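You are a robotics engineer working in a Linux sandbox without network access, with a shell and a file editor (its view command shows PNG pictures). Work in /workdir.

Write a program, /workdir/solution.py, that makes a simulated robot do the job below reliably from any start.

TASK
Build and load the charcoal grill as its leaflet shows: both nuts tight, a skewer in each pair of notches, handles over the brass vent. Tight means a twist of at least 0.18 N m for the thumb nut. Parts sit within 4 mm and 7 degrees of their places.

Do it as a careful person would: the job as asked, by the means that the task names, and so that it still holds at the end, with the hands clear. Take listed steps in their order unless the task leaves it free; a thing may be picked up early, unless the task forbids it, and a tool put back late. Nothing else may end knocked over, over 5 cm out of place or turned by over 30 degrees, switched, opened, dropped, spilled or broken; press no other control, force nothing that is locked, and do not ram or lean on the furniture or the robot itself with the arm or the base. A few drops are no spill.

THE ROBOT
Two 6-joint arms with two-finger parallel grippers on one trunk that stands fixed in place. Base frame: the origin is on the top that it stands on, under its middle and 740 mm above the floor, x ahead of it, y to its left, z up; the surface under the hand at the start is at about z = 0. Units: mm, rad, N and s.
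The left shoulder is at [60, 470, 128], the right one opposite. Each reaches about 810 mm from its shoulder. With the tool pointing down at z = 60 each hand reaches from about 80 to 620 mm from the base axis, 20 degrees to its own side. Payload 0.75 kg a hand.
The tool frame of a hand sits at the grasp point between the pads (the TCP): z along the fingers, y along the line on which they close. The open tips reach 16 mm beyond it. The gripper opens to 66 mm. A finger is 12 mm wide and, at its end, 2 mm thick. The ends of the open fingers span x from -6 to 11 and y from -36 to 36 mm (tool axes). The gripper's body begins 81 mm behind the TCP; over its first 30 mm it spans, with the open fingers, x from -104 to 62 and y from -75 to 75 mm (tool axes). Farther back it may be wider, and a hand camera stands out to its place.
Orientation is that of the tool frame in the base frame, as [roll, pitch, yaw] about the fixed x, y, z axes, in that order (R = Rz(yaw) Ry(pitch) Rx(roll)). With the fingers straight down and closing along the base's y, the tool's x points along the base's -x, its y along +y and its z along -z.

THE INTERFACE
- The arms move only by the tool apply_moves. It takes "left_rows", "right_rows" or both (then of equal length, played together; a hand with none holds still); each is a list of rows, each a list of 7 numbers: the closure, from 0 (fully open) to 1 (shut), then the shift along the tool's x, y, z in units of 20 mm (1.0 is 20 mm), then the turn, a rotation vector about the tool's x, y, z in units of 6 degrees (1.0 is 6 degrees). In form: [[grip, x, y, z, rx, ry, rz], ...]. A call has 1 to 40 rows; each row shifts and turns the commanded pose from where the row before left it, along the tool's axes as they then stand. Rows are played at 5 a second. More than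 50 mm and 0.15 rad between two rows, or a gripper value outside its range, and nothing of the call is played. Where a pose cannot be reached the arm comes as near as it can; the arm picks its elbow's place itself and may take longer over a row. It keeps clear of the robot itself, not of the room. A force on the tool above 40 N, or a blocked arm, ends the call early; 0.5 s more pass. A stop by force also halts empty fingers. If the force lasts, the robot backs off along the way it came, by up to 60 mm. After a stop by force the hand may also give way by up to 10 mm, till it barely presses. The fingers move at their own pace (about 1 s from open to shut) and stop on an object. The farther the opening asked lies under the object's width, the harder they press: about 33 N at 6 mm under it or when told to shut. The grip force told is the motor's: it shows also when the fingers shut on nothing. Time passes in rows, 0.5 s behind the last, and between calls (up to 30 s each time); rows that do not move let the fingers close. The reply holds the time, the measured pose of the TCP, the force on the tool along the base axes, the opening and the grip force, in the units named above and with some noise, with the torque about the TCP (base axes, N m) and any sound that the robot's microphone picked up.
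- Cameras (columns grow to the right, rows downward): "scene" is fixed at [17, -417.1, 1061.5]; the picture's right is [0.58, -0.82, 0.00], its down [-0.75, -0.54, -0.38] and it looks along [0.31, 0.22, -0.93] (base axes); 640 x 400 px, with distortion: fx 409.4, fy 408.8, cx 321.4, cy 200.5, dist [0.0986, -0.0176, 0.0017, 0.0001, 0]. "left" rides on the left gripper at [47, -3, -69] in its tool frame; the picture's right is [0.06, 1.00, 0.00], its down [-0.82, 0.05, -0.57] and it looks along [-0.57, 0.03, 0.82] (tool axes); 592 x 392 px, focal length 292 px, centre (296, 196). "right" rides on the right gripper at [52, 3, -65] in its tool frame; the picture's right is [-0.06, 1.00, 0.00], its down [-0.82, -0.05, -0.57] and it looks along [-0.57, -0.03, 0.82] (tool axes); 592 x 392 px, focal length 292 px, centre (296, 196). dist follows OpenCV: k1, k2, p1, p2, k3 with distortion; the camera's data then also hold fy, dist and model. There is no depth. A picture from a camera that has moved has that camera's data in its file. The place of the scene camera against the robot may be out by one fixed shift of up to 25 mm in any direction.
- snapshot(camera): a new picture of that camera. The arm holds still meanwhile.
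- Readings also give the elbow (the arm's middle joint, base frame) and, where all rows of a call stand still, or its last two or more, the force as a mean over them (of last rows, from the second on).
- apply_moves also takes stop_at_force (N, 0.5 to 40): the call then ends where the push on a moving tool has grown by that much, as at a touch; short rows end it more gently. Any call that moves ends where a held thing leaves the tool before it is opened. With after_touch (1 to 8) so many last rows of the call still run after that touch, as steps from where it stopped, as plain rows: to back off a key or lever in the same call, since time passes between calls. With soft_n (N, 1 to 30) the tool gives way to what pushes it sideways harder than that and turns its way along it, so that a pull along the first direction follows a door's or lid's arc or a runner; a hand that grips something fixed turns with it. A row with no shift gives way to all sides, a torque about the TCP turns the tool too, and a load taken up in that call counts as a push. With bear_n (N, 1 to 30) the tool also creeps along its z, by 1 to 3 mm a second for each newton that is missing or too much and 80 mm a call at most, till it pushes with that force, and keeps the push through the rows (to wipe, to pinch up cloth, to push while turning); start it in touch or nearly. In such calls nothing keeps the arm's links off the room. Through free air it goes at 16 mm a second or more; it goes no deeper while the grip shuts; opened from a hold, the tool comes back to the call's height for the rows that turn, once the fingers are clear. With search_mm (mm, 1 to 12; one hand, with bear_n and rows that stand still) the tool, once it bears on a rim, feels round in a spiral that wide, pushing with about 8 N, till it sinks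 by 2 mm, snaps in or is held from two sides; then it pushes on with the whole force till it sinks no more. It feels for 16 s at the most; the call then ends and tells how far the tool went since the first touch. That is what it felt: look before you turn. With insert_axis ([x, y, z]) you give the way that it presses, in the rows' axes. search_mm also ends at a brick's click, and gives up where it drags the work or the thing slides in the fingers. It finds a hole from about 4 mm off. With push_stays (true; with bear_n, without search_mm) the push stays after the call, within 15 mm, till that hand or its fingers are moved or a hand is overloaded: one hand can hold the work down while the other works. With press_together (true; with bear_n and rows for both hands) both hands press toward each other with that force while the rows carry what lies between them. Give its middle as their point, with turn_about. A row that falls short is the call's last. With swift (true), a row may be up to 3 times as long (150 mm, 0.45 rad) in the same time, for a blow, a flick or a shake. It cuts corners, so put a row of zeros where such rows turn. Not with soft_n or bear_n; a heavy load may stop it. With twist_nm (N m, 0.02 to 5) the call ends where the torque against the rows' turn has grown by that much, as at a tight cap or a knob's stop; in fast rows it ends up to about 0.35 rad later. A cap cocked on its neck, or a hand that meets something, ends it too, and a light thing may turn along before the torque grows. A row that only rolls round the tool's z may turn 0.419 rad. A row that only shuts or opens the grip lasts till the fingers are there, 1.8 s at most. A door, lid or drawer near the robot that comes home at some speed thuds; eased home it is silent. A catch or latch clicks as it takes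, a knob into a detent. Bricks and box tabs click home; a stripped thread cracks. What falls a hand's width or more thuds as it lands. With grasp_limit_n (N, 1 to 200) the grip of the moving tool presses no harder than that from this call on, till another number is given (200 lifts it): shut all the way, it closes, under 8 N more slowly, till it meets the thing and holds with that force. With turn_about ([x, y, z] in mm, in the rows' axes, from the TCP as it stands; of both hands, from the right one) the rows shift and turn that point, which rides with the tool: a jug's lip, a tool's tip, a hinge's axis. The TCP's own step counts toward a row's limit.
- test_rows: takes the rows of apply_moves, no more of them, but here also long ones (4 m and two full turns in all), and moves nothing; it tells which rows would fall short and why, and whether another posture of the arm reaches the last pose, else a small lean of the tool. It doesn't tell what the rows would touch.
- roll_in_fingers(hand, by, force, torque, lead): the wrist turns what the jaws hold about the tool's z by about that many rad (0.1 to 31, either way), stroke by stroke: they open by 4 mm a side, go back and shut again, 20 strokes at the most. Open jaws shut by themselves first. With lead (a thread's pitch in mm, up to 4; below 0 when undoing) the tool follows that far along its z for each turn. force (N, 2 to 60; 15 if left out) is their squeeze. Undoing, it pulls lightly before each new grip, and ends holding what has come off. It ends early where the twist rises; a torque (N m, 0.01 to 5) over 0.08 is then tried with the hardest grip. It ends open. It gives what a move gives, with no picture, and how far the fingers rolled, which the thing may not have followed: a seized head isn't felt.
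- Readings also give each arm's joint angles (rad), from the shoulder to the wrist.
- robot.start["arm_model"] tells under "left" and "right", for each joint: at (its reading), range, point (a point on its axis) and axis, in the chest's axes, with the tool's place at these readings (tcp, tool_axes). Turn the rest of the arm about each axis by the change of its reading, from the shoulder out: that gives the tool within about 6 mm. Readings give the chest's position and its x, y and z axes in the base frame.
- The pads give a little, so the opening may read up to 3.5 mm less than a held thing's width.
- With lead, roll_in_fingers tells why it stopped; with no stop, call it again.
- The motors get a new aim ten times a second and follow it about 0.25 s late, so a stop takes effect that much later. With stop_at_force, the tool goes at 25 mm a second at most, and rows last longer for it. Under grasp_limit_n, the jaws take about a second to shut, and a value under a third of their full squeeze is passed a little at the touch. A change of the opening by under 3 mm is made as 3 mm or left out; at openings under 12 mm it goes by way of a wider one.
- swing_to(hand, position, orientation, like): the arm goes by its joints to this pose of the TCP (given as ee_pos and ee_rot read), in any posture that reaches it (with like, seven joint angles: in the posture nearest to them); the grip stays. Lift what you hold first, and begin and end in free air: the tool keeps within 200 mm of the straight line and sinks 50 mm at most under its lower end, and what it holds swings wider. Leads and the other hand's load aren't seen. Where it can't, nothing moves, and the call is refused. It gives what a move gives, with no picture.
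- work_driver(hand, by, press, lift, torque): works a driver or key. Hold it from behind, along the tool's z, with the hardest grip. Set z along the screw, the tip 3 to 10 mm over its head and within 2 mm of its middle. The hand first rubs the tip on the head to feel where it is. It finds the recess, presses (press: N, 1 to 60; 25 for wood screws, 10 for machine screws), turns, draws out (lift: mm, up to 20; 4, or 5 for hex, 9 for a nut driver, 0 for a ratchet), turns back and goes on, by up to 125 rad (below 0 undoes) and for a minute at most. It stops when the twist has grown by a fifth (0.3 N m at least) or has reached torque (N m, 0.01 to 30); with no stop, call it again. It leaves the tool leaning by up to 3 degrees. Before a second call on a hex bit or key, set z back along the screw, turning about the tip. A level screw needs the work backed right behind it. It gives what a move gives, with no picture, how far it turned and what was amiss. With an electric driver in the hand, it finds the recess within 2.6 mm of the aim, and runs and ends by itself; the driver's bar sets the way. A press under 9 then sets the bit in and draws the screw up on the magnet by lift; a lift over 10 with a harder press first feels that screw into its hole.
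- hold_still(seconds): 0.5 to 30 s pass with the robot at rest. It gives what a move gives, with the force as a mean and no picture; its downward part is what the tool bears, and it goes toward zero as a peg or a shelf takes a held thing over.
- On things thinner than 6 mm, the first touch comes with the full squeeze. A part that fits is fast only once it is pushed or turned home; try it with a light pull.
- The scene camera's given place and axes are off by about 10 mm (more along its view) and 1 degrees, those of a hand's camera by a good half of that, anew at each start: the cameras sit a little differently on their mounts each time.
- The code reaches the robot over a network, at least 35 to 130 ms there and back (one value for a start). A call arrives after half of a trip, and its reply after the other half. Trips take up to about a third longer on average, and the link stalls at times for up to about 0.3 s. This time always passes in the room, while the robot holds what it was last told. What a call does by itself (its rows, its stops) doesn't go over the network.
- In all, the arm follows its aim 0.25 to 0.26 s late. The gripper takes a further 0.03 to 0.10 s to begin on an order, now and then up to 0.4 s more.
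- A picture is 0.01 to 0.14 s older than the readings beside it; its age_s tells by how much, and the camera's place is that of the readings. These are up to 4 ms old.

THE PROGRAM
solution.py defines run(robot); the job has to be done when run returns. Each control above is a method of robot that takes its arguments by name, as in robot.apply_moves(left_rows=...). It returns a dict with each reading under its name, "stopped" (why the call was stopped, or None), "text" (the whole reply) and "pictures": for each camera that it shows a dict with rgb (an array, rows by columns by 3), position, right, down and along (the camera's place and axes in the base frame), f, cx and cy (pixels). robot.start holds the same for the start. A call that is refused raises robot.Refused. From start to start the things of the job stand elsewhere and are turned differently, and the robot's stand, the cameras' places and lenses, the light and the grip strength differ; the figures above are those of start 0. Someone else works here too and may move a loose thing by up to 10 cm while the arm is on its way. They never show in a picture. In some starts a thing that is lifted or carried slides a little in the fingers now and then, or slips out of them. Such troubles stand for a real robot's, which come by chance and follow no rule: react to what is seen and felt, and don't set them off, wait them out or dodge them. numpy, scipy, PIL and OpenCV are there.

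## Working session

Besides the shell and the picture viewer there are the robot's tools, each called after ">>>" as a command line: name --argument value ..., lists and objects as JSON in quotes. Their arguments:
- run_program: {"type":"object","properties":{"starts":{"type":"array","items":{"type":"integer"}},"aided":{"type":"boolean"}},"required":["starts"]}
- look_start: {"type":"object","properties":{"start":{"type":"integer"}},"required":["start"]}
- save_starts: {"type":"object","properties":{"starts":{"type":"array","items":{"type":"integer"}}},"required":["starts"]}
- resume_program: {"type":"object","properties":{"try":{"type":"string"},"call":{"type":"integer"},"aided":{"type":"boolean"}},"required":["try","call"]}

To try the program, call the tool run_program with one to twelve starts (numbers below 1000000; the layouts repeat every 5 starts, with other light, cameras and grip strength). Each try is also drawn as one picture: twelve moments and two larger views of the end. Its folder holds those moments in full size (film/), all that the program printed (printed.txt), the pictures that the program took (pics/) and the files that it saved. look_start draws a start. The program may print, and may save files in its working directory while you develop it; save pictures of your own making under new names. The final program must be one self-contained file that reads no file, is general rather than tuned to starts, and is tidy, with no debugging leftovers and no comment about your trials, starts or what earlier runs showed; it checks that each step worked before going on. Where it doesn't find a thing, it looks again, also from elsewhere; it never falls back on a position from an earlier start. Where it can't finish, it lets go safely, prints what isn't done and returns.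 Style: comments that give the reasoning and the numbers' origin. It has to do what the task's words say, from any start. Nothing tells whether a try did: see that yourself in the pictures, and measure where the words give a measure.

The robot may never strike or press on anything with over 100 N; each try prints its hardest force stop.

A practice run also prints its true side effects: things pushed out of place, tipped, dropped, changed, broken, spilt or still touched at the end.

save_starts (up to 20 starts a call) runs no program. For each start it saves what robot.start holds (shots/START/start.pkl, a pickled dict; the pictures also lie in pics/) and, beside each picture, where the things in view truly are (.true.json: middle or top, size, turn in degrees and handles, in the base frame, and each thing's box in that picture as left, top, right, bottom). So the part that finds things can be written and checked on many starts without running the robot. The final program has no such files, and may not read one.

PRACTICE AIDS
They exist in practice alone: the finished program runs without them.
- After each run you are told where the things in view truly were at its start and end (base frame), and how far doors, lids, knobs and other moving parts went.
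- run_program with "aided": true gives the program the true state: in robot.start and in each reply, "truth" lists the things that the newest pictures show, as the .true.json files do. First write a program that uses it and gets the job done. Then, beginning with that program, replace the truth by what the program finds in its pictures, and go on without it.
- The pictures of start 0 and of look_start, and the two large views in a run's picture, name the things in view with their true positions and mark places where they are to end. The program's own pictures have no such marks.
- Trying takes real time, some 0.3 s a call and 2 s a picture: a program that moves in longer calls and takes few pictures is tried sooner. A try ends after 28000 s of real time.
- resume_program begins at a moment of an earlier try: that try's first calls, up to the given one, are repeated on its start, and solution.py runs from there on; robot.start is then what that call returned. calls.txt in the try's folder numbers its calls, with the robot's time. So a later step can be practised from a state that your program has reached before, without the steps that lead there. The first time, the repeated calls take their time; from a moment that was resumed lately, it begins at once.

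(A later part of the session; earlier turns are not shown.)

```bash
cd /workdir && cat src/30_kin.py src/40_view.py
```

```text
# ---------------------------------------------------------------- arm geometry
# Six joints: waist, shoulder, elbow, forearm roll, wrist pitch, wrist roll. The link
# lengths are those of the robot's arm model. Poses here are relative to the shoulder.

UPPER_ARM, FOREARM, HAND = np.array([60.0, 0, 300]), 300.0, 200.0
DOWN = turn(y=np.pi)


def links(q):
    """The frames of upper arm, forearm, forearm roll, wrist and tool."""
    upper = turn(z=q[0]) @ turn(y=q[1])
    fore = upper @ shift(*UPPER_ARM) @ turn(y=q[2])
    roll = fore @ turn(z=q[3])
    wrist = roll @ shift(z=FOREARM) @ turn(y=q[4])
    return upper, fore, roll, wrist, wrist @ shift(z=HAND) @ turn(z=q[5])


def joints(T):
    """Joint angles of a tool pose, with the elbow up; out of reach the arm is stretched."""
    wrist = T[:3, 3] - HAND * T[:3, 2]
    a, b, d = norm(UPPER_ARM), FOREARM, norm(wrist)
    kink = np.arctan2(UPPER_ARM[0], UPPER_ARM[2])
    waist = np.arctan2(wrist[1], wrist[0])
    shoulder = (np.arctan2(norm(wrist[:2]), wrist[2]) - kink
                - np.arccos(np.clip((a * a + d * d - b * b) / (2 * a * d), -1, 1)))
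    elbow = np.pi + kink - np.arccos(np.clip((a * a + b * b - d * d) / (2 * a * b), -1, 1))
    M = inv(turn(z=waist) @ turn(y=shoulder + elbow)) @ T
    return np.array([waist, shoulder, elbow, np.arctan2(M[1, 2], M[0, 2]),
                     np.arccos(np.clip(M[2, 2], -1, 1)), np.arctan2(M[2, 1], -M[2, 0])])


def weight_torques(q, load=0.0):
    """Gravity's torque on each joint in N m, from rough link masses and a load in kg."""
    upper, fore, roll, wrist, tool = links(q)
    masses = [(0.79, carry(upper, 0.68 * UPPER_ARM)), (0.33, carry(fore, (0, 0, 120))),
              (0.41, carry(roll, (0, 0, 240))), (0.12, carry(wrist, (0, 0, 45))),
              (0.62, carry(tool, (-20, 0, -110))), (load, tool[:3, 3])]
    torques = np.zeros(6)
    for j, (frame, column) in enumerate(((upper, 1), (fore, 1), (roll, 2), (wrist, 1), (tool, 2))):
        lever = sum(kg * (centre - frame[:3, 3]) for kg, centre in masses[j:])
        torques[j + 1] = 0.00981 * (lever[0] * frame[1, column] - lever[1] * frame[0, column])
    return torques


class Calibration:
    """Maps an arm's readings to where its tool and camera truly are.

    The unknowns are six joint zeros, the stand's pose, the camera's pose on its mount and
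    how far each joint bends per N m. SPREAD is their size before anything is seen, after
    the tolerances stated for the robot.
    """

    SPREAD = np.r_[[0.04] * 6, [6] * 3, [0.008] * 3, [5] * 3, [0.012] * 3, [0.004] * 6]

    def __init__(self, shoulder, mount):
        self.shoulder, self.mount = shoulder, mount
        self.errors = np.zeros(len(self.SPREAD))

    def read_joints(self, reading):
        return joints(inv(self.shoulder) @ reading)

    def read_pose(self, q):
        return self.shoulder @ links(q)[-1]

    def bend(self, q, errors):
        return errors[:6] + errors[18:24] * weight_torques(q)

    def tool(self, q, change=0):
        errors = self.errors + change
        return self.shoulder @ step(errors[6:12]) @ links(q + self.bend(q, errors))[-1]

    def camera_in_tool(self, change=0):
        return self.mount @ step((self.errors + change)[12:18])

    def camera(self, q, change=0):
        return self.tool(q, change) @ self.camera_in_tool(change)

    def camera_slopes(self, q):
        """The camera's step per unit of each unknown."""
        here = self.camera(q)
        changes = np.diag(self.SPREAD * 0.01)
        return np.array([between(here, self.camera(q, c)) / c.sum() for c in changes]).T

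    def joints_for(self, T):
        """The joint readings at which the tool truly has pose T."""
        q = joints(inv(self.shoulder @ step(self.errors[6:12])) @ T)
        return q - self.bend(q - self.bend(q, self.errors), self.errors)


def finger_solids(opening):
    """Both fingers in the tool frame: a tapering blade on a round root."""
    blade = np.vstack([box(-1.5, 8.5, 0, 1.5, 16, 16)[::2],
                       [[-23, 4.5, -60], [29, 4.5, -60], [24.5, 33.5, -60], [-23, 33.5, -60]]])
    root = box(0, 26, 11, 45, -75, -44)
    return [(solid + (0, opening / 2, 0)) * (1, s, 1) for solid in (blade, root) for s in (-1, 1)]


# ---------------------------------------------------------------- measuring in pictures

FIXED = np.array([1e-3] * 3 + [1e-6] * 3)
RESTING = np.array([20, 20, 0.02, 2e-4, 2e-4, 0.3])  # free to slide and turn on its support
ROUGHLY = np.array([20, 20, 2, 0.002, 0.002, 0.3])  # likewise, with the support's height in doubt


class Body:
    """One thing of the kit and where it is believed to be."""

    def __init__(self, kind, T):
        self.kind, self.shape, self.T = kind, SHAPES[kind], T


class View:
    """A hand camera's picture with the camera's pose T."""

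    def __init__(self, picture, calibration):
        self.rgb, self.f = np.asarray(picture["rgb"]), picture["f"]
        self.centre = np.array([picture["cx"] - 0.5, picture["cy"]])  # in array indices
        self.calibration = calibration
        self.q = calibration.read_joints(self.stated_pose(picture) @ inv(calibration.mount))
        self.T = calibration.camera(self.q)
        self.image = cv2.GaussianBlur(self.rgb.astype(np.float32), (0, 0), 0.7)
        self.mask = np.zeros(self.rgb.shape[:2], np.uint8)

    @staticmethod
    def stated_pose(picture):
        u, _, vt = np.linalg.svd(np.c_[picture["right"], picture["down"], picture["along"]])
        return pose(picture["position"], u @ vt)

    def pixels(self, seen):
        return seen[..., :2] / np.maximum(seen[..., 2:], 1) * self.f + self.centre

    def project(self, points):
        return self.pixels(carry(inv(self.T), points))

    def clear(self, uv, border=3, mask=None):
        """Which pixels lie in the picture and are not masked."""
        mask = self.mask if mask is None else mask
        ok = ((uv > border) & (uv < np.array(mask.shape[::-1]) - 1 - border)).all(-1)
        column, row = uv[ok].round().astype(int).T
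        ok[ok] = mask[row, column] == 0
        return ok

    def silhouette(self, solids, T, grow):
        mask = np.zeros_like(self.mask)
        for corners in solids:
            seen = carry(inv(self.T) @ T, corners)
            ahead, behind = seen[seen[:, 2] > 5], seen[seen[:, 2] <= 5]
            if len(ahead):
                cuts = [a + (b - a) * (a[2] - 5) / (a[2] - b[2]) for a in ahead for b in behind]
                outline = self.pixels(np.vstack([ahead, *cuts])).round().astype(np.int32)
                cv2.fillConvexPoly(mask, cv2.convexHull(outline), 1)
        return cv2.dilate(mask, np.ones((2 * grow + 1,) * 2, np.uint8))

    def visible(self, body, scene):
        """Indices of the body's edge points that this picture should show."""
        shape, eye = body.shape, carry(inv(body.T), self.T[:3, 3])
        rays = unit(shape.points - eye)
        left, right = (rays * shape.left).sum(1) < 0, (rays * shape.right).sum(1) < 0
        seen = carry(inv(self.T) @ body.T, shape.points)
        i = np.nonzero(np.where(shape.smooth, left != right, left | right) & (seen[:, 2] > 25)
                       & (np.abs((rays * shape.along).sum(1)) < 0.97) & self.clear(self.pixels(seen)))[0]
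        if len(i):
            i = i[~shape.hides(eye, shape.points[i], -0.05)]
        for other in scene:
            if len(i) and other is not body:
                back = inv(other.T)
                i = i[~other.shape.hides(carry(back, self.T[:3, 3]), carry(back @ body.T, shape.points[i]), 0.3)]
        return i


class Edges:
    """What a picture shows across a body's expected edges, to `reach` pixels either side."""

    def __init__(self, view, body, index, reach):
        self.reach, self.index = reach, index
        M = inv(view.T) @ body.T
        points = body.shape.points[index]
        seen = carry(M, points)
        uv = view.pixels(seen)
        along = unit(view.pixels(carry(M, points + 0.2 * body.shape.along[index])) - uv)
        across = np.c_[-along[:, 1], along[:, 0]]

        # Contrast in half-pixel steps, averaged over three lines side by side.
        line = uv[:, None] + 0.5 * np.arange(-2 * reach - 1, 2 * reach + 2)[:, None] * across[:, None]
        colour = sum(cv2.remap(view.image, (line + k * along[:, None]).astype(np.float32), None,
                               cv2.INTER_LINEAR, borderMode=cv2.BORDER_REPLICATE) for k in (-1.5, 0, 1.5)) / 3
        change = norm(colour[:, 2:] - colour[:, :-2], axis=2) * view.clear(line[:, 1:-1], 1)
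        # Dividing by the root of the brightness evens out dark and bright parts.
        self.contrast = 4.6 * change / np.sqrt(colour[:, 1:-1].mean(2) + 6)

        # Peaks above the grain, placed to a fraction of a pixel by a parabola.
        a, b, c = change[:, :-2], change[:, 1:-1], change[:, 2:]
        peak = (b >= a) & (b > c) & (a > 0) & (c > 0) & (self.contrast[:, 1:-1] > 2.5)
        place = np.arange(1, 4 * reach) + 0.5 * (a - c) / np.minimum(a - 2 * b + c, -1e-6)
        self.offsets = np.where(peak, place / 2 - reach, 0)
        self.strength = peak * np.minimum(self.contrast[:, 1:-1] / 15, 1)

        # How far each point moves across its edge per step of the body or of the camera.
        slope = np.c_[across, -(across * seen[:, :2]).sum(1) / seen[:, 2]] * view.f / seen[:, 2:]
        self.by_camera = -np.c_[slope, np.cross(seen, slope)]
        slope = slope @ M[:3, :3]
        self.by_body = np.c_[slope, np.cross(points, slope)]

    def match(self, expected, width):
        """Each point's best peak near the expected offset, and a weight for it."""
        weights = self.strength / (1 + ((self.offsets.T - expected).T / width) ** 2) ** 2
        rows, best = np.arange(len(weights)), weights.argmax(1)
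        return self.offsets[rows, best], weights[rows, best]


COARSE_TO_FINE = ((7, 3.0), (4, 1.5), (3, 0.7))  # search reach and match width in pixels
WIDE_SEARCH = ((16, 8.0), *COARSE_TO_FINE)
STEADY = np.array([0.3] * 3 + [0.001] * 3)  # what a calibrated camera pose may still be off by


def fit(views, scene, free, landmarks=(), calibrations=(), slack=STEADY, stages=COARSE_TO_FINE):
    """Adjusts poses till the bodies' edges lie on those in the pictures.

    `free` maps a body to how far it may be off, in its own axes. Landmarks stay put and
    steady the cameras, each of which may differ by `slack` from its calibrated pose. The
    calibrations given are refined along with the bodies.
    """
    spreads = [*free.values(), *[c.SPREAD for c in calibrations]]
    ends = np.cumsum([0] + [len(s) for s in spreads])
    slot = {item: slice(a, b) for item, a, b in zip([*free, *calibrations], ends, ends[1:])}
    stiffness = 1 / np.concatenate([[], *spreads]) ** 2
    anchors = {item: item.T for item in [*free, *views]}
    shown = [[(b, view.visible(b, scene)) for b in [*free, *landmarks]] for view in views]
    for reach, width in stages:
        drift = np.concatenate([[], *[between(anchors[b], b.T) for b in free], *[c.errors for c in calibrations]])
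        terms = []
        for view, bodies in zip(views, shown):
            # Each view's unknowns are the shared ones followed by its own camera step.
            tie = np.c_[np.zeros((6, ends[-1])), np.eye(6)]
            if view.calibration in calibrations:
                tie[:, slot[view.calibration]] = -view.calibration.camera_slopes(view.q)
                anchors[view] = view.calibration.camera(view.q)
            terms.append((tie / slack[:, None], between(view.T, anchors[view]) / slack,
                          [(b, Edges(view, b, i, reach)) for b, i in bodies if len(i)]))
        shared, own = np.zeros(ends[-1]), np.zeros((len(views), 6))
        for _ in range(5):
            H, g, blocks = np.diag(stiffness), -stiffness * drift, []
            for (tie, gap, seen), camera_step in zip(terms, own):
                A, b = tie.T @ tie, tie.T @ gap
                for body, edges in seen:
                    columns, J = np.arange(ends[-1], ends[-1] + 6), edges.by_camera
                    if body in free:
                        columns, J = np.r_[slot[body], columns], np.c_[edges.by_body, J]
                    offsets, weights = edges.match(J @ np.r_[shared, camera_step][columns], width)
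                    A[np.ix_(columns, columns)] += J.T * weights @ J
                    b[columns] += J.T @ (weights * offsets)
                block = np.linalg.solve(A[-6:, -6:], np.c_[A[-6:, :-6], b[-6:]])
                H += A[:-6, :-6] - A[:-6, -6:] @ block[:, :-1]
                g += b[:-6] - A[:-6, -6:] @ block[:, -1]
                blocks.append(block)
            shared = np.linalg.solve(H, g)
            own = [block[:, -1] - block[:, :-1] @ shared for block in blocks]
        for view, camera_step in zip(views, own):
            view.T = view.T @ step(camera_step)
        for body in free:
            body.T = body.T @ step(shared[slot[body]])
        for calibration in calibrations:
            calibration.errors = calibration.errors + shared[slot[calibration]]


def support(views, scene, body):
    """The share of the body's expected edges that the pictures show, and how many points were expected.

    A thing that has moved lengthwise still fits along most of its length, so the worst
    sixth of it makes up half of the result.
    """
    found, place = [], []
    for view in views:
        index = view.visible(body, scene)
        if len(index):
            found.extend(Edges(view, body, index, 3).match(0, 1.5)[1] > 0.17)
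            place.extend(body.shape.points[index, 0])
    if not found:
        return 0.0, 0
    share, sixths = np.mean(found), np.linspace(*np.sort(body.shape.corners[:, 0])[[0, -1]], 7)
    hits, expected = (np.histogram(place, sixths, weights=w)[0] for w in (np.array(found, float), None))
    return (share + ((hits + 10 * share) / (expected + 10)).min()) / 2, len(found)


def calibrate_by_features(views, calibrations):
    """A first calibration that needs no known thing: rays to matching spots must meet."""
    sift, features = cv2.SIFT_create(500, contrastThreshold=0.02), []
    for view in views:
        spots, codes = sift.detectAndCompute(cv2.convertScaleAbs(16 * np.sqrt(view.image.mean(2))), 1 - view.mask)
        if len(spots) > 1:
            uv = np.array([s.pt for s in spots])
            rays = unit(np.c_[(uv - view.centre) / view.f, np.ones(len(uv))])
            features.append((views.index(view), rays, np.sqrt(codes / codes.sum(1, keepdims=True))))
    pairs = []
    for (a, rays_a, codes_a), (b, rays_b, codes_b) in itertools.combinations(features, 2):
        unlike = 1 - codes_a @ codes_b.T
        best, ranked = unlike.argmin(1), np.partition(unlike, 1, axis=1)
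        good = (ranked[:, 0] < 0.55 * ranked[:, 1]) & (unlike.argmin(0)[best] == np.arange(len(best)))
        pairs += [[a, b, *rays_a[k], *rays_b[best[k]]] for k in np.nonzero(good)[0]]
    pairs = np.array(pairs).reshape(-1, 8)
    first, second = pairs[:, :2].astype(int).T

    def misses(errors):
        change = dict(zip(calibrations, errors.reshape(len(calibrations), -1)))
        T = np.array([v.calibration.camera(v.q, change[v.calibration]) for v in views])
        ray_a = np.einsum("nij,nj->ni", T[first, :3, :3], pairs[:, 2:5])
        ray_b = np.einsum("nij,nj->ni", T[second, :3, :3], pairs[:, 5:8])
        baseline = T[second, :3, 3] - T[first, :3, 3]
        plane_a, plane_b = np.cross(baseline, ray_a), np.cross(baseline, ray_b)
        return views[0].f * (plane_a * ray_b).sum(1) / np.sqrt((plane_a ** 2 + plane_b ** 2).sum(1) + 1e-9)

    spread = np.tile(Calibration.SPREAD, len(calibrations))
    x = np.zeros(len(spread))
    for width in (30, 20, 10, 5, 3, 2, 1.5, 1, 1, 1):
        miss = misses(x * spread)
        if width in (30, 5, 1.5):
            J = np.array([(misses((x + 0.01 * d) * spread) - miss) / 0.01 for d in np.eye(len(x))]).T
        weights = 1 / (width + miss ** 2 / width) ** 2
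        x -= np.linalg.solve(J.T * weights @ J + np.eye(len(x)), J.T @ (weights * miss) + x)
    for calibration, change in zip(calibrations, (x * spread).reshape(len(calibrations), -1)):
        calibration.errors = calibration.errors + change
    for view in views:
        view.T = view.calibration.camera(view.q)
```

```bash
cd /workdir && cat src/50_find.py src/60_arm.py
```

```text
# ---------------------------------------------------------------- finding things

def tints(rgb):
    """Sorts colours by their red and blue against green, which light and shade hardly change."""
    level = np.log(rgb + 4.0)
    red, blue = level[..., 0] - level[..., 1], level[..., 2] - level[..., 1]
    green = (red < -0.11) & (blue < -0.04) & (red + blue < -0.24)
    warm = (red > 0) & (red - blue > 0.2)
    return {"green": green, "grey": ~green & (red - blue < 0.3), "clay": warm | (rgb.min(-1) > 170),
            "brass": (blue < -0.45) & (red > 0) & (red < 0.45), "red": (red > 0.4) & (blue > -0.25)}


TINT = {"long brick": "clay", "short brick": "clay", "nut": "brass", "skewer": "red"}  # all else is grey


class Survey:
    """Pictures laid onto level planes: an edge agrees in all of them only at its own height."""

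    CELL, BINS, LEVEL = 1.5, 12, 3.0  # mm per cell, directions of an edge, mm between planes

    def __init__(self, views, known, area):
        self.views, self.origin = views, np.array(area[::2], float)
        self.size = tuple(int(n) for n in (area[1::2] - self.origin) / self.CELL)
        self.open = [1 - np.max([v.mask] + [v.silhouette(b.shape.solids, b.T, 2) for b in known], axis=0)
                     for v in views]
        self.edge_maps, self.tint_maps = {}, {}

    def laid(self, z):
        """Yields each view's window on the plane, its colours there and where they count."""
        cells = np.array([[self.CELL, 0, self.origin[0]], [0, self.CELL, self.origin[1]], [0, 0, z], [0, 0, 1]])
        for view, unmasked in zip(self.views, self.open):
            # Rays flatter than 35 degrees are too coarse to be of use.
            foot, radius = (view.T[:2, 3] - self.origin) / self.CELL, 1.4 * (view.T[2, 3] - z) / self.CELL
            lens = np.array([[view.f, 0, view.centre[0]], [0, view.f, view.centre[1]], [0, 0, 1]])
            H, flags = lens @ inv(view.T)[:3] @ cells, cv2.WARP_INVERSE_MAP
            valid = cv2.warpPerspective(unmasked, H, self.size, flags=flags)
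            valid &= cv2.circle(np.zeros_like(valid), (int(foot[0]), int(foot[1])), max(0, int(radius)), 1, -1)
            valid = cv2.erode(valid, np.ones((5, 5), np.uint8))
            x, y, w, h = cv2.boundingRect(valid)
            if min(w, h) > 8:
                window, H = np.s_[y:y + h, x:x + w], H @ [[1, 0, x], [0, 1, y], [0, 0, 1]]
                yield window, cv2.warpPerspective(view.image, H, (w, h), flags=flags | cv2.INTER_LINEAR), valid[window]

    def edges(self, z):
        """For each direction, the share of the views that show such an edge at height z."""
        if z not in self.edge_maps:
            total = np.zeros((self.BINS + 1, *self.size[::-1]), np.float32)
            for window, colours, valid in self.laid(z):
                root = np.sqrt(colours + 6)
                dx, dy = cv2.Sobel(root, -1, 1, 0), cv2.Sobel(root, -1, 0, 1)
                cos, sin = (cv2.transform(m, np.ones((1, 3))) for m in (dx * dx - dy * dy, 2 * dx * dy))
                power = cv2.magnitude(cos, sin) + 1e-6
                strength = np.clip(np.sqrt(power) / 4 - 0.25, 0, 1) * valid
                for k, angle in enumerate(np.arange(self.BINS) * 2 * np.pi / self.BINS):
                    aligned = cv2.addWeighted(cos, -np.cos(angle), sin, -np.sin(angle), 0) / power
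                    total[k][window] += np.clip(5 * aligned - 3.6, 0, 1) * strength
                total[-1][window] += valid
            self.edge_maps[z] = (255 * total[:-1] / (total[-1] + 0.7)).astype(np.uint8)
        return self.edge_maps[z]

    def tint(self, name, z):
        """The share of the views that show this tint at height z."""
        if (name, z) not in self.tint_maps:
            total = np.zeros((2, *self.size[::-1]), np.float32)
            for window, colours, valid in self.laid(z):
                total[0][window] += tints(colours)[name] * valid
                total[1][window] += valid
            self.tint_maps[name, z] = (255 * total[0] / (total[1] + 0.1)).astype(np.uint8)
        return self.tint_maps[name, z]

    def gather(self, maps, points):
        """For each cell, the mean of the maps at these offsets from it."""
        total, (w, h) = np.zeros(self.size[::-1], np.uint16), self.size
        for values, (x, y) in zip(maps, (points[:, :2] / self.CELL).round().astype(int)):
            if abs(x) < w and abs(y) < h:
                total[max(0, -y):h - max(0, y), max(0, -x):w - max(0, x)] += \
                    values[max(0, y):h + min(0, y), max(0, x):w + min(0, x)]
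        return total.astype(np.float32) / (255 * len(points))

    def candidates(self, kind, lie, count):
        """The likeliest poses of a thing that lies in this way, with their scores."""
        shape, up = SHAPES[kind], lie[2, :3]
        points, along = carry(lie, shape.points), shape.along @ lie[:3, :3].T
        left, right = shape.left @ up > 0.01, shape.right @ up > 0.01
        outline = ((left != right) & (np.abs(along[:, 2]) < 0.1)
                   & ~shape.hides(1e4 * up, shape.points, -0.05))
        levels = (points[:, 2] / self.LEVEL).round() * self.LEVEL
        outline &= (levels[:, None] == levels[outline]).mean(1) > 0.12
        outline = np.nonzero(outline)[0]
        outline = outline[np.linspace(0, len(outline) - 1, 60).astype(int)]
        ring = np.array([(x, y, 0) for x in (-1, -0.5, 0, 0.5, 1) for y in (-1, 0, 1) if 1 in (abs(x), abs(y))])
        ring *= points.max(0) + 8

        best, yaws = np.zeros((2, *self.size[::-1]), np.float32)
        for yaw in np.arange(0, np.pi * (2 if kind == "skewer" else 1), 2.5 / shape.radius):
            bins = ((np.arctan2(along[:, 1], along[:, 0]) + yaw) / np.pi * self.BINS).round().astype(int)
            score = self.gather([self.edges(levels[i])[bins[i] % self.BINS] for i in outline],
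                                carry(turn(z=yaw), points[outline]))
            if kind != "skewer":  # those lie on a tray; all else has the green table round it
                score *= 0.5 + 0.5 * self.gather([self.tint("green", 0)] * len(ring), carry(turn(z=yaw), ring))
            yaws[score > best] = yaw
            best = np.maximum(best, score)
        best *= 0.3 + 0.7 / 255 * cv2.blur(self.tint(TINT.get(kind, "grey"), levels[outline].max()), (7, 7))
        found = []
        for _ in range(count):
            _, score, _, (x, y) = cv2.minMaxLoc(best)
            found.append((score, flat(*self.origin + self.CELL * np.array([x, y]), 0, yaws[y, x]) @ lie))
            cv2.circle(best, (x, y), 12, 0, -1)
        return found

    def leaflet(self):
        """The leaflet's pose, from the notch that it cuts out of the table's green."""
        green, y = self.tint("green", 0), np.linspace(-204, 204, 24)
        inside = np.array([(4, v) for v in y] + [(x, s * 204) for x in (10, 20, 30, 40) for s in (-1, 1)])
        outside = np.array([(-4, v) for v in y] + [(x, s * 218) for x in (0, 5, 10, 15) for s in (-1, 1)])
        options = []
        for yaw in np.arange(-20, 20, 0.8) * DEG:
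            R = turn(z=yaw)[:2, :2]
            contrast = self.gather([green] * 32, outside @ R.T) - self.gather([green] * 32, inside @ R.T)
            _, score, _, cell = cv2.minMaxLoc(contrast)
            options.append((score, *self.origin + self.CELL * np.array(cell), 0, yaw))
        score, *place = max(options)
        return [Body("leaflet", flat(*place))] if score > 0.4 else []

    def walls(self):
        """A wall may stand wherever the table is seen to end, ahead and on the right."""
        green = cv2.morphologyEx((self.tint("green", 0) > 128).astype(np.uint8), cv2.MORPH_OPEN, np.ones((7, 7)))
        rim = cv2.convexHull(cv2.findNonZero(green))[:, 0] * self.CELL + self.origin
        middle, walls = (rim.min(0) + rim.max(0)) / 2, []
        for side in (0, -90):
            reach, yaw = min((((rim - middle) @ turn(z=yaw)[:2, 0]).max(), yaw)
                             for yaw in (side + np.arange(-8, 8, 0.25)) * DEG)
            walls.append(Body("wall", flat(*middle, 0, yaw) @ shift(x=reach)))
        return walls


def colours(views, scene, body, points):
    """The colours that the views show at these points of the body, where nothing hides them."""
    found, points = [], carry(body.T, points)
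    for view in views:
        uv = view.project(points)
        shown = view.clear(uv) & (carry(inv(view.T), points)[:, 2] > 25)
        for other in {body, *scene}:
            shown &= ~other.shape.hides(carry(inv(other.T), view.T[:3, 3]), carry(inv(other.T), points), -0.05)
        found.extend(view.image[tuple(uv[shown].round().astype(int).T[::-1])])
    return np.array(found).reshape(-1, 3)


def gap(shape, T, body):
    """A lower bound on the distance between a shape at pose T and a body, up to 30 mm."""
    least = 30.0
    for a, b, M in ((shape, body.shape, inv(body.T) @ T), (body.shape, shape, inv(T) @ body.T)):
        if norm(carry(M, a.centre) - b.centre) < a.radius + b.radius + least:
            points = carry(M, a.points)
            near = ((points > b.corners.min(0) - 30) & (points < b.corners.max(0) + 30)).all(1)
            least = b.distance(points[near]).min(initial=least)
    return least


# Tall and telling things come first, so that they are masked while the others are sought.
SEARCH_ORDER = ("case", "long brick", "short brick", "nut", "skewer", "clamp", "rest", "grate", "log")


def discover(views, scene, wanted, area):
    """Bodies for as many of the wanted kinds as the views show in the area."""
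    known = list(scene)
    for kind in [k for k in SEARCH_ORDER if k in wanted]:
        count, options = wanted.count(kind), []
        for score, T in Survey(views, known, area).candidates(kind, shift(z=5 * (kind == "skewer")), count + 4):
            body = Body(kind, T)
            if score > 0.15 and all(gap(body.shape, T, other) > -3 for other in known):
                fit(views, known, {body: ROUGHLY}, slack=FIXED)
                options.append((support(views, known, body)[0], score, body))
        dbg(kind, [(round(float(a), 2), round(b, 2)) for a, b, c in options])
        for share, score, body in sorted(options, key=lambda o: -o[0] ** 2 * o[1]):
            if count and share > 0.6 and all(gap(body.shape, body.T, other) > -3 for other in known):
                known.append(body)
                count -= 1
    return known[len(scene):]


# ---------------------------------------------------------------- moving one arm

class Trouble(Exception):
    """A step did not work out."""


@functools.lru_cache(maxsize=None)
def hand_shape(opening):
    """Fingers, slide bar, camera, bracket and wrist in the tool frame."""
    return Shape(finger_solids(opening) + [box(-38, 30, -75, 75, -115, -81), box(30, 64, -25, 25, -115, -64),
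                                           box(-104, -38, -35, 35, -135, -81), box(-40, 40, -40, 40, -230, -115)], 8)


class Arm:
    """One arm, moved by where its tool truly is to be."""

    def __init__(self, robot, side):
        self.robot, self.side, self.outward = robot, side, 1 if side == "left" else -1
        reading = self.reading(robot.start)
        mount = inv(reading) @ View.stated_pose(robot.start["pictures"][side])
        self.calibration = Calibration(shift(60, 470 * self.outward, 128), mount)
        self.aim, self.aim_known = reading, False  # the commanded pose, in the readings' terms
        self.closure = 0.0
        self.elbow_room = np.inf  # from the shoulder to a wall beside it
        self.learnt_lag = np.zeros((2, 6))  # per joint, for turning down and up
        self.correction = np.eye(4)  # of the tool's pose, from landmarks near the work
        self.held, self.hold = None, None  # the part in the fingers and its pose in the tool frame
        self.note(robot.start)

    def reading(self, reply):
        return pose(reply[self.side + "_ee_pos"], Rotation.from_euler("xyz", reply[self.side + "_ee_rot"]).as_matrix())

    def note(self, reply):
        self.q = self.calibration.read_joints(self.reading(reply))
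        self.opening = reply[self.side + "_opening"]
        if self.held:
            self.held.T = self.tool @ self.hold

    @property
    def tool(self):
        return self.tool_at(self.q)

    def tool_at(self, q):
        return self.correction @ self.calibration.tool(q)

    def joints_for(self, T):
        return self.calibration.joints_for(inv(self.correction) @ T)

    def allows(self, q, leeway=0):
        """Whether a posture is well inside the joints' ranges and keeps the elbow off a wall's sill."""
        elbow_out = self.outward * (300 * np.sin(q[1]) + 27) * np.sin(q[0]) + 24 * abs(np.cos(q[0])) + 87
        return (elbow_out < self.elbow_room + leeway and (q + 0.02 * leeway > (-2, -0.9, 0.62, -2.5, 0.3, -2.9)).all()
                and (q - 0.02 * leeway < (2, 1.15, 2.9, 2.5, 2.1, 2.9)).all())

    def lag(self, q, ways):
        """How far the aim must lead each joint for it to reach q, turning in these ways (-1 to 1).

        Shoulder and elbow sag by 2.7 mrad per N m. Friction holds every joint back by a few
        mrad more; what these figures miss is learnt from the readings.
        """
        torques = weight_torques(q, PARTS[self.held.kind].mass if self.held else 0)
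        friction = np.array([1.7, 4.5 + 1.25 * abs(torques[1]), 8, 2, 4, 2]) / 1000
        down, up = self.learnt_lag
        return ways * friction - torques * [0, 0.0027, 0.0027, 0, 0, 0] + down + (up - down) * (1 + ways) / 2

    def play(self, aims, still=0, **options):
        """Leads the aim through these postures, in rows that keep under the limits for a row."""
        poses = [self.aim]
        for q in aims:
            start = self.calibration.read_joints(poses[-1])
            for count in itertools.count(1):
                leg = [self.calibration.read_pose(p) for p in np.linspace(start, q, count + 1)]
                if all(norm(d[:3]) < 35 and norm(d[3:]) < 0.13 for d in map(between, leg, leg[1:])):
                    break
            poses += leg[1:]
        poses += poses[-1:] * still
        rows = [[self.closure, *d[:3] / 20, *d[3:] / (6 * DEG)] for d in map(between, poses, poses[1:])]
        for k in range(0, len(rows), 40):
            reply = self.robot.apply_moves(**{self.side + "_rows": np.array(rows[k:k + 40]).tolist()}, **options)
            self.note(reply)
            if reply["stopped"]:
                self.aim, self.aim_known = self.reading(reply), False
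                raise Trouble(f"the {self.side} arm was stopped: {reply['stopped']}")
        self.aim = poses[-1]

    def reset_aim(self):
        """Makes the commanded pose known again, which it isn't at first or after a stop."""
        self.aim = self.calibration.read_pose(self.q + self.lag(self.q, 0))
        self.note(self.robot.swing_to(hand=self.side, position=self.aim[:3, 3].tolist(),
                                      orientation=Rotation.from_matrix(self.aim[:3, :3]).as_euler("xyz").tolist()))
        self.aim_known = True

    def swing(self, postures):
        """Goes through the postures by the joints, in free air."""
        if not self.aim_known:
            self.reset_aim()
        self.play([q + self.lag(q, np.sign(q - before)) for before, q in zip([self.q, *postures], postures)], still=2)

    def glide(self, *poses, pace=10, learn=False):
        """Moves the tool straight from pose to pose at `pace` mm a row."""
        postures, ways = [self.q], []
        for start, end in zip([self.tool, *poses], poses):
            way = between(start, end)
            count = int(max(norm(way[:3]), 100 * norm(way[3:])) / pace) + 1
            for k in range(1, count + 1):
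                postures.append(self.joints_for(start @ step(way * k / count)))
                ways.append(np.clip((postures[-1] - postures[-2]) * count / 0.002, -1, 1))
        # The first row only takes up the friction, so that all joints set off together.
        self.play([q + self.lag(q, w) for q, w in zip(postures, [ways[0], *ways])], still=1)
        if learn and self.aim_known:
            share = 0.3 + 0.2 * np.outer((-1, 1), ways[-1])
            self.learnt_lag += share * np.clip(postures[-1] - self.q, -0.01, 0.01)
        dbg('   glide', (self.tool[:3, 3] - poses[-1][:3, 3]).round(1), np.degrees(between(poses[-1], self.tool)[3:]).round(1), ((postures[-1] - self.q) * 1000).round(1), ways[-1].round())

    def settle(self, T, tolerance=0.7):
        """Comes down to T through free air, and again from above while the readings lie beside it."""
        self.glide(T, learn=True)
        for _ in range(3):
            if norm((self.tool[:3, 3] - T[:3, 3]) * (1, 1, 0.5)) > tolerance:
                self.glide(shift(z=6) @ T, T, learn=True)

    def set_fingers(self, opening):
        self.closure = float(np.clip(1 - opening / 66, 0, 1))
        self.play([], still=2)

    def look(self):
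        view = View(self.robot.snapshot(camera=self.side)["pictures"][self.side], self.calibration)
        view.mask = view.silhouette(finger_solids(self.opening), self.calibration.tool(view.q), 4)
        return view
```

```bash
cd /workdir && cat src/70_bench.py
```

```text
# ---------------------------------------------------------------- both arms at the table

KIT = ["case", "grate"] + ["long brick", "skewer"] * 4 + ["log"] * 3 + ["short brick", "clamp", "nut", "rest"] * 2
TABLE = np.array([20, 820, -700, 480])  # the area within the arms' reach: x from, to, y from, to
CARRY_HEIGHT = 90  # hands and loads travel above the tallest loose part, a standing brick


class Bench:
    """Knows what lies where, and moves the arms between those things."""

    def __init__(self, robot):
        self.right, self.left = Arm(robot, "right"), Arm(robot, "left")
        self.random = np.random.default_rng(0)
        self.loose, self.built = [], []
        self.own_body = [Body("mast", np.eye(4)), *[Body("arm stand", shift(60, y)) for y in (-470, 470)]]
        # Till the room has been measured, it is taken to be cramped.
        self.room = [Body("clutter", shift(z=130)), Body("wall", flat(590, 0)), Body("wall", flat(0, -555, 0, -np.pi / 2))]
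        self.right.elbow_room = 115

    @property
    def things(self):
        return self.built + self.loose

    @property
    def scene(self):
        return self.things + [b for b in self.room if b.kind == "leaflet"]

    # ---- finding a way

    def clearance(self, T, opening, load=None, hold=None, load_counts=True):
        """How far a hand at T, and the load that it holds, stay from everything else."""
        others = [b for b in self.things + self.room + self.own_body if b is not load]
        movers = [(hand_shape(round(opening)), T)] + ([(load.shape, T @ hold)] if load and load_counts else [])
        return min(gap(shape, at, body) for shape, at in movers for body in others)

    def lowest(self, arm, T):
        points = carry(T, hand_shape(round(arm.opening)).corners)
        if arm.held:
            points = np.vstack([points, carry(T @ arm.hold, arm.held.shape.corners)])
        return points[:, 2].min()

    def raised(self, arm, T, by):
        """The tool pose so far above T, leaning about the fingertips where the arm needs that."""
        radial = unit((T - arm.calibration.shoulder)[:2, 3])
        tips = shift(*carry(T, (0, 0, 16)))
        for lean in np.array([0, -3, 3, -6, 6, -10, 10, -15, 15]) * DEG:
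            above = shift(z=by) @ tips @ turn(-lean * radial[1], lean * radial[0]) @ inv(tips) @ T
            if arm.allows(arm.joints_for(above)):
                return above
        return None

    def route(self, arm, goal, tries=60):
        """Postures that lead to the goal posture clear of everything, or None."""
        def room_at(q):
            T = arm.tool_at(q)
            return self.clearance(T, arm.opening, arm.held, arm.hold), self.lowest(arm, T)

        def passable(a, b):
            way = np.linspace(a, b, int(np.abs((b - a) * (20, 20, 20, 10, 10, 5)).max()) + 3)[1:]
            return all(arm.allows(q, 2) for q in way) and all((room_at(q) >= needed).all() for q in way)

        needed = np.min([(15, CARRY_HEIGHT), room_at(arm.q), room_at(goal)], axis=0) - 3
        # The direct way first, then ever higher arches, then arches bent aside at random.
        for attempt, by in enumerate([0, 25, 60, 110] * tries):
            ends = [(q, self.raised(arm, arm.tool_at(q), by)) for q in (arm.q, goal)]
            first, last = (q if T is None else arm.joints_for(T) for q, T in ends)
            middle = (first + last) / 2 + (attempt > 3) * self.random.normal(0, (0.2, 0.2, 0.3, 0.2, 0.3, 0.6))
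            postures = [first, middle, last, goal] if by else [middle, goal]
            if all(map(passable, [arm.q, *postures], postures)):
                return postures
        return None

    @staticmethod
    def rest_posture(arm):
        return arm.joints_for(shift(380, 380 * arm.outward, 220) @ DOWN)

    def travel(self, arm, T):
        self.park(self.left if arm is self.right else self.right)
        postures = self.route(arm, arm.joints_for(T))
        if postures is None:
            raise Trouble(f"the {arm.side} arm finds no free way")
        arm.swing(postures)

    def park(self, arm):
        goal = self.rest_posture(arm)
        if np.abs(arm.q - goal).max() > 0.2:
            postures = self.route(arm, goal)
            if postures is None:
                raise Trouble(f"the {arm.side} arm finds no free way")
            arm.swing(postures)

    # ---- looking

    def look_at(self, arm, point, side=None):
        """A picture of the point from some free viewpoint, toward `side` of it if given; or no picture."""
        self.park(self.left if arm is self.right else self.right)
        for _ in range(3000):
            yaw, pitch, roll, distance = self.random.uniform((-np.pi, -0.6, -0.3, 220), (np.pi, 0.5, 0.3, 340))
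            eye = arm.calibration.mount[:3, 3] + distance * np.array([-0.3, 0, 0.95])
            T = flat(*point, yaw) @ turn(y=pitch) @ DOWN @ turn(x=roll) @ shift(*-eye)
            q = arm.joints_for(T)
            if (arm.allows(q) and T[1, 3] < 340 and self.lowest(arm, T) > 140
                    and (side is None or unit(carry(T, arm.calibration.mount[:3, 3]) - point) @ side > 0.3)
                    and self.clearance(T, arm.opening, arm.held, arm.hold) > 12):
                postures = self.route(arm, q, 2)
                if postures:
                    arm.swing(postures)
                    return [arm.look()]
        return []

    def nearest_arm(self, point):
        return self.left if point[1] > 40 else self.right

    def survey(self):
        """Looks the table over from many postures, which also calibrates arms and cameras."""
        targets = {self.right: [(x, y) for y in (-480, -400, -280, -160, -60, 30) for x in (230, 340, 470)],
                   self.left: [(x, y) for y in (270, 170, 70, -60) for x in (200, 350, 480)]}
        views = [view for arm, points in targets.items() for x, y in points for view in self.look_at(arm, (x, y, 20))]
        calibrations = [self.right.calibration, self.left.calibration]
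        calibrate_by_features(views, calibrations)
        table = Survey(views, [], TABLE)
        leaflet, walls = table.leaflet(), table.walls()
        for _ in range(3):
            self.loose = discover(views, leaflet + walls + self.own_body, KIT, TABLE)
            if len(self.loose) == len(KIT):
                break
            views += [view for arm, points in targets.items() for x, y in self.random.permutation(points)[:6]
                      for view in self.look_at(arm, (x, y, 20))]
        for body in self.loose:
            body.T = flat(*body.T[:2, 3], body.T[2, 3] * (body.kind == "skewer"), yaw_of(body.T))
            self.tell_ends(views, body)
        for _ in range(2):
            fit(views, self.loose + leaflet, {b: ROUGHLY if b.kind == "skewer" else RESTING for b in self.loose},
                calibrations=calibrations)
        self.room = leaflet + walls
        self.right.elbow_room = -carry(inv(walls[1].T) @ self.right.calibration.shoulder,
                                       self.right.calibration.errors[6:9])[0]
        dbg('survey', len(views), 'elbow room', self.right.elbow_room, [(b.kind, b.T[:3, 3].round(), round(yaw_of(b.T) / DEG), round(float(support(views, self.scene, b)[0]), 2) if b in self.loose else 0) for b in self.loose + self.room])
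        return views

    def tell_ends(self, views, body):
        """A clamp's outline is the same both ways round; its dark hole tells them apart."""
        if body.kind == "clamp":
            here, opposite = (colours(views, self.scene, body, [(0, y, 15)]) for y in (-15.5, 15.5))
            if len(here) and len(opposite) and here.mean() > opposite.mean():
                body.T = body.T @ turn(z=np.pi)

    def search(self, missing):
        """Looks for parts that are not where they were, first near there and then farther off."""
        for body in missing:
            self.loose.remove(body)
        for body in missing:
            views, (x, y) = [], body.T[:2, 3]
            for radius in (60, 150, 260):
                for angle in self.random.uniform(0, 2) + np.arange(4) * np.pi / 2:
                    point = np.clip((x + radius * np.cos(angle), y + radius * np.sin(angle), 20),
                                    (140, -500, 20), (560, 330, 20))
                    views += self.look_at(self.nearest_arm((x, y)), point)
                area = np.array([x, x, y, y]) + (radius + 100 + body.shape.radius) * np.array([-1, 1, -1, 1])
                found = discover(views, self.things + self.room + self.own_body, [body.kind], area)
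                if found:
                    dbg('refound', body.kind, body.T[:3, 3], found[0].T[:3, 3])
                    body.T = found[0].T
                    self.tell_ends(views, body)
                    self.loose.append(body)
                    break

    def check(self, arm, body):
        """Measures a part anew from where the hand is; False if it or a neighbour has been moved."""
        views, before = [arm.look()], body.T
        fit(views, self.scene, {body: RESTING}, slack=FIXED, stages=WIDE_SEARCH)
        shares = {b: support(views, self.scene, b) for b in self.loose if norm((b.T - body.T)[:3, 3]) < 150}
        dbg(' check', body.kind, between(before, body.T), [(b.kind, round(float(s), 2), n) for b, (s, n) in shares.items()])
        dbgv(views[0], self.things, 'check')
        if shares[body][0] < 0.5:
            body.T = before
            self.lift_clear(arm)
            self.search([body])
            return False
        return True

    def lift_clear(self, arm):
        """Raises the hand and its load straight up to where they may travel."""
        T = arm.tool
        for by in range(max(0, int(CARRY_HEIGHT - self.lowest(arm, T))), 140, 5):
            above = self.raised(arm, T, by)
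            if above is not None and self.clearance(above, arm.opening, arm.held, arm.hold) > 12:
                if by:
                    arm.glide(*[T for T in (self.raised(arm, T, by / 2), above) if T is not None], pace=15)
                return
        raise Trouble(f"the {arm.side} hand cannot get clear")

    # ---- taking and putting down

    def grips(self, kind):
        """Tool poses in the part's frame, the most upright first."""
        part = PARTS[kind]
        return [flat(*part.tips, yaw * DEG) @ DOWN @ turn(y=pitch * DEG) @ turn(x=roll * DEG) @ shift(-2, 0, -16)
                for roll in ((0, 8, -8, 16, -16, 24, -24) if kind == "skewer" else (0,))
                for pitch in (0, 7, -7, 15, -15, 25, -25, 35, -35) for yaw in part.turns]

    def fits(self, arm, body, at, grip, opening, margin):
        """Whether the hand can come down on, and rise from, the part if that lies `at`."""
        T = at @ grip
        if not arm.allows(arm.joints_for(T)):
            return False
        rise = max(CARRY_HEIGHT - at[2, 3], 35)
        poses = [T, shift(z=10) @ T, self.raised(arm, T, rise / 2), self.raised(arm, T, rise)]
        return (all(P is not None and arm.allows(arm.joints_for(P)) for P in poses)
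                and all(self.clearance(P, opening, body, load_counts=False) > margin for P in poses))

    def ways_to_take(self, arm, body, at, goals):
        """Yields grips, with their openings, that suit both the part's pose and one of the goals."""
        part = PARTS[body.kind]
        for margin in (4, 1.5):
            for grip in self.grips(body.kind):
                opening = next((o for o in part.openings if self.fits(arm, body, at, grip, o, margin)), None)
                if opening and any(self.fits(arm, body, goal, grip, part.width + 2, 0) for goal in goals):
                    yield grip, opening

    def take(self, arm, body, goals):
        """Picks the part up in a way that suits one of the goals."""
        grip, opening = next(self.ways_to_take(arm, body, body.T, goals), (None, None))
        if grip is None:
            raise Trouble(f"the {arm.side} hand has no grip on the {body.kind}")
        arm.correction = np.eye(4)
        T = body.T @ grip
        self.travel(arm, self.raised(arm, T, CARRY_HEIGHT + 10 - carry(T, (0, 0, 16))[2]))
        arm.set_fingers(opening)
        if not self.check(arm, body):
            raise Trouble(f"the {body.kind} had been moved")
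        arm.settle(shift(z=body.shape.corners[:, 2].max() - PARTS[body.kind].tips[2] + 4) @ body.T @ grip, 1.5)
        arm.settle(body.T @ grip, 1.2)
        arm.set_fingers(0)
        dbg(' gripped', body.kind, arm.opening)
        if not -5 < arm.opening - PARTS[body.kind].width < 2.5:
            arm.set_fingers(opening)
            raise Trouble(f"the fingers missed the {body.kind}")
        # Shutting centres the part between the fingers and squares it to them.
        hold = inv(arm.tool) @ body.T
        across = hold[:3, :3] @ unit(grip[:3, 1] * (1, 1, 0))
        tips = shift(*PARTS[body.kind].tips)
        hold = hold @ tips
        hold = pose(hold[:3, 3] * (1, 0, 1), turn(*np.cross(across, (0, 1, 0)))[:3, :3] @ hold[:3, :3]) @ inv(tips)
        arm.held, arm.hold = body, hold
        self.lift_clear(arm)
        self.measure_hold(arm)

    def measure_hold(self, arm):
        """Looks how the part lies in the fingers, between which it may slide and swivel."""
        view, body = arm.look(), arm.held
        view.T = arm.correction @ view.T
        spread = np.abs(arm.hold[:3, :3].T) @ np.array([[3, 0.7, 3], [0.015, 0.06, 0.015]]).T
        fit([view], self.scene, {body: spread.T.ravel()}, slack=FIXED, stages=WIDE_SEARCH)
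        share, n = support([view], self.scene, body)
        dbg(' hold', body.kind, between(arm.tool @ arm.hold, body.T) * [1, 1, 1, 57, 57, 57], round(float(share), 2), n, arm.opening)
        dbgv(view, self.things, 'hold')
        arm.hold = inv(arm.tool) @ body.T
        return view

    def lower(self, arm, goal, press=3):
        """Lowers the held part onto its goal; returns how far above the goal it has stopped."""
        while True:
            left = arm.held.T[2, 3] - goal[2, 3]
            aim = max(left - 10, -press)
            arm.glide(shift(z=aim) @ goal @ inv(arm.hold), pace=5)
            now = arm.held.T[2, 3] - goal[2, 3]
            if aim == -press or now > aim + 3:
                return now

    def let_go(self, arm, spare=10):
        arm.set_fingers(min(66, PARTS[arm.held.kind].width + spare))
        arm.held = None
        self.lift_clear(arm)

    def hand_over(self, body, goals):
        """The left arm puts a part down where the right arm reaches it."""
        spots = sorted(itertools.product(range(120, 400, 20), range(-60, 141, 20)),
                       key=lambda p: np.hypot(p[0] - 60, 470 + abs(p[1])) + 0.5 * max(0, 200 - p[0]))
        for (x, y), yaw in itertools.product(spots, (0, 30, -30, 60, -60, 90)):
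            spot = flat(x, y, 0, yaw * DEG + np.pi * (body.T[0, 0] < 0))
            if (all(gap(body.shape, spot, b) > 15 for b in self.scene + self.own_body if b is not body)
                    and next(self.ways_to_take(self.right, body, spot, goals), None)
                    and next(self.ways_to_take(self.left, body, body.T, [spot]), None)):
                break
        else:
            raise Trouble(f"there is no room to hand the {body.kind} over")
        dbg(' spot', spot[:2, 3], yaw)
        arm = self.left
        self.take(arm, body, [spot])
        self.travel(arm, self.raised(arm, spot @ inv(arm.hold), CARRY_HEIGHT))
        self.measure_hold(arm)
        T = spot @ inv(arm.hold)
        arm.glide(self.raised(arm, T, CARRY_HEIGHT / 2), shift(z=6) @ T, pace=15, learn=True)
        dbg(' down', self.lower(arm, spot, 2))
        self.let_go(arm)
        body.T = flat(*body.T[:2, 3], 0, yaw_of(body.T))
```

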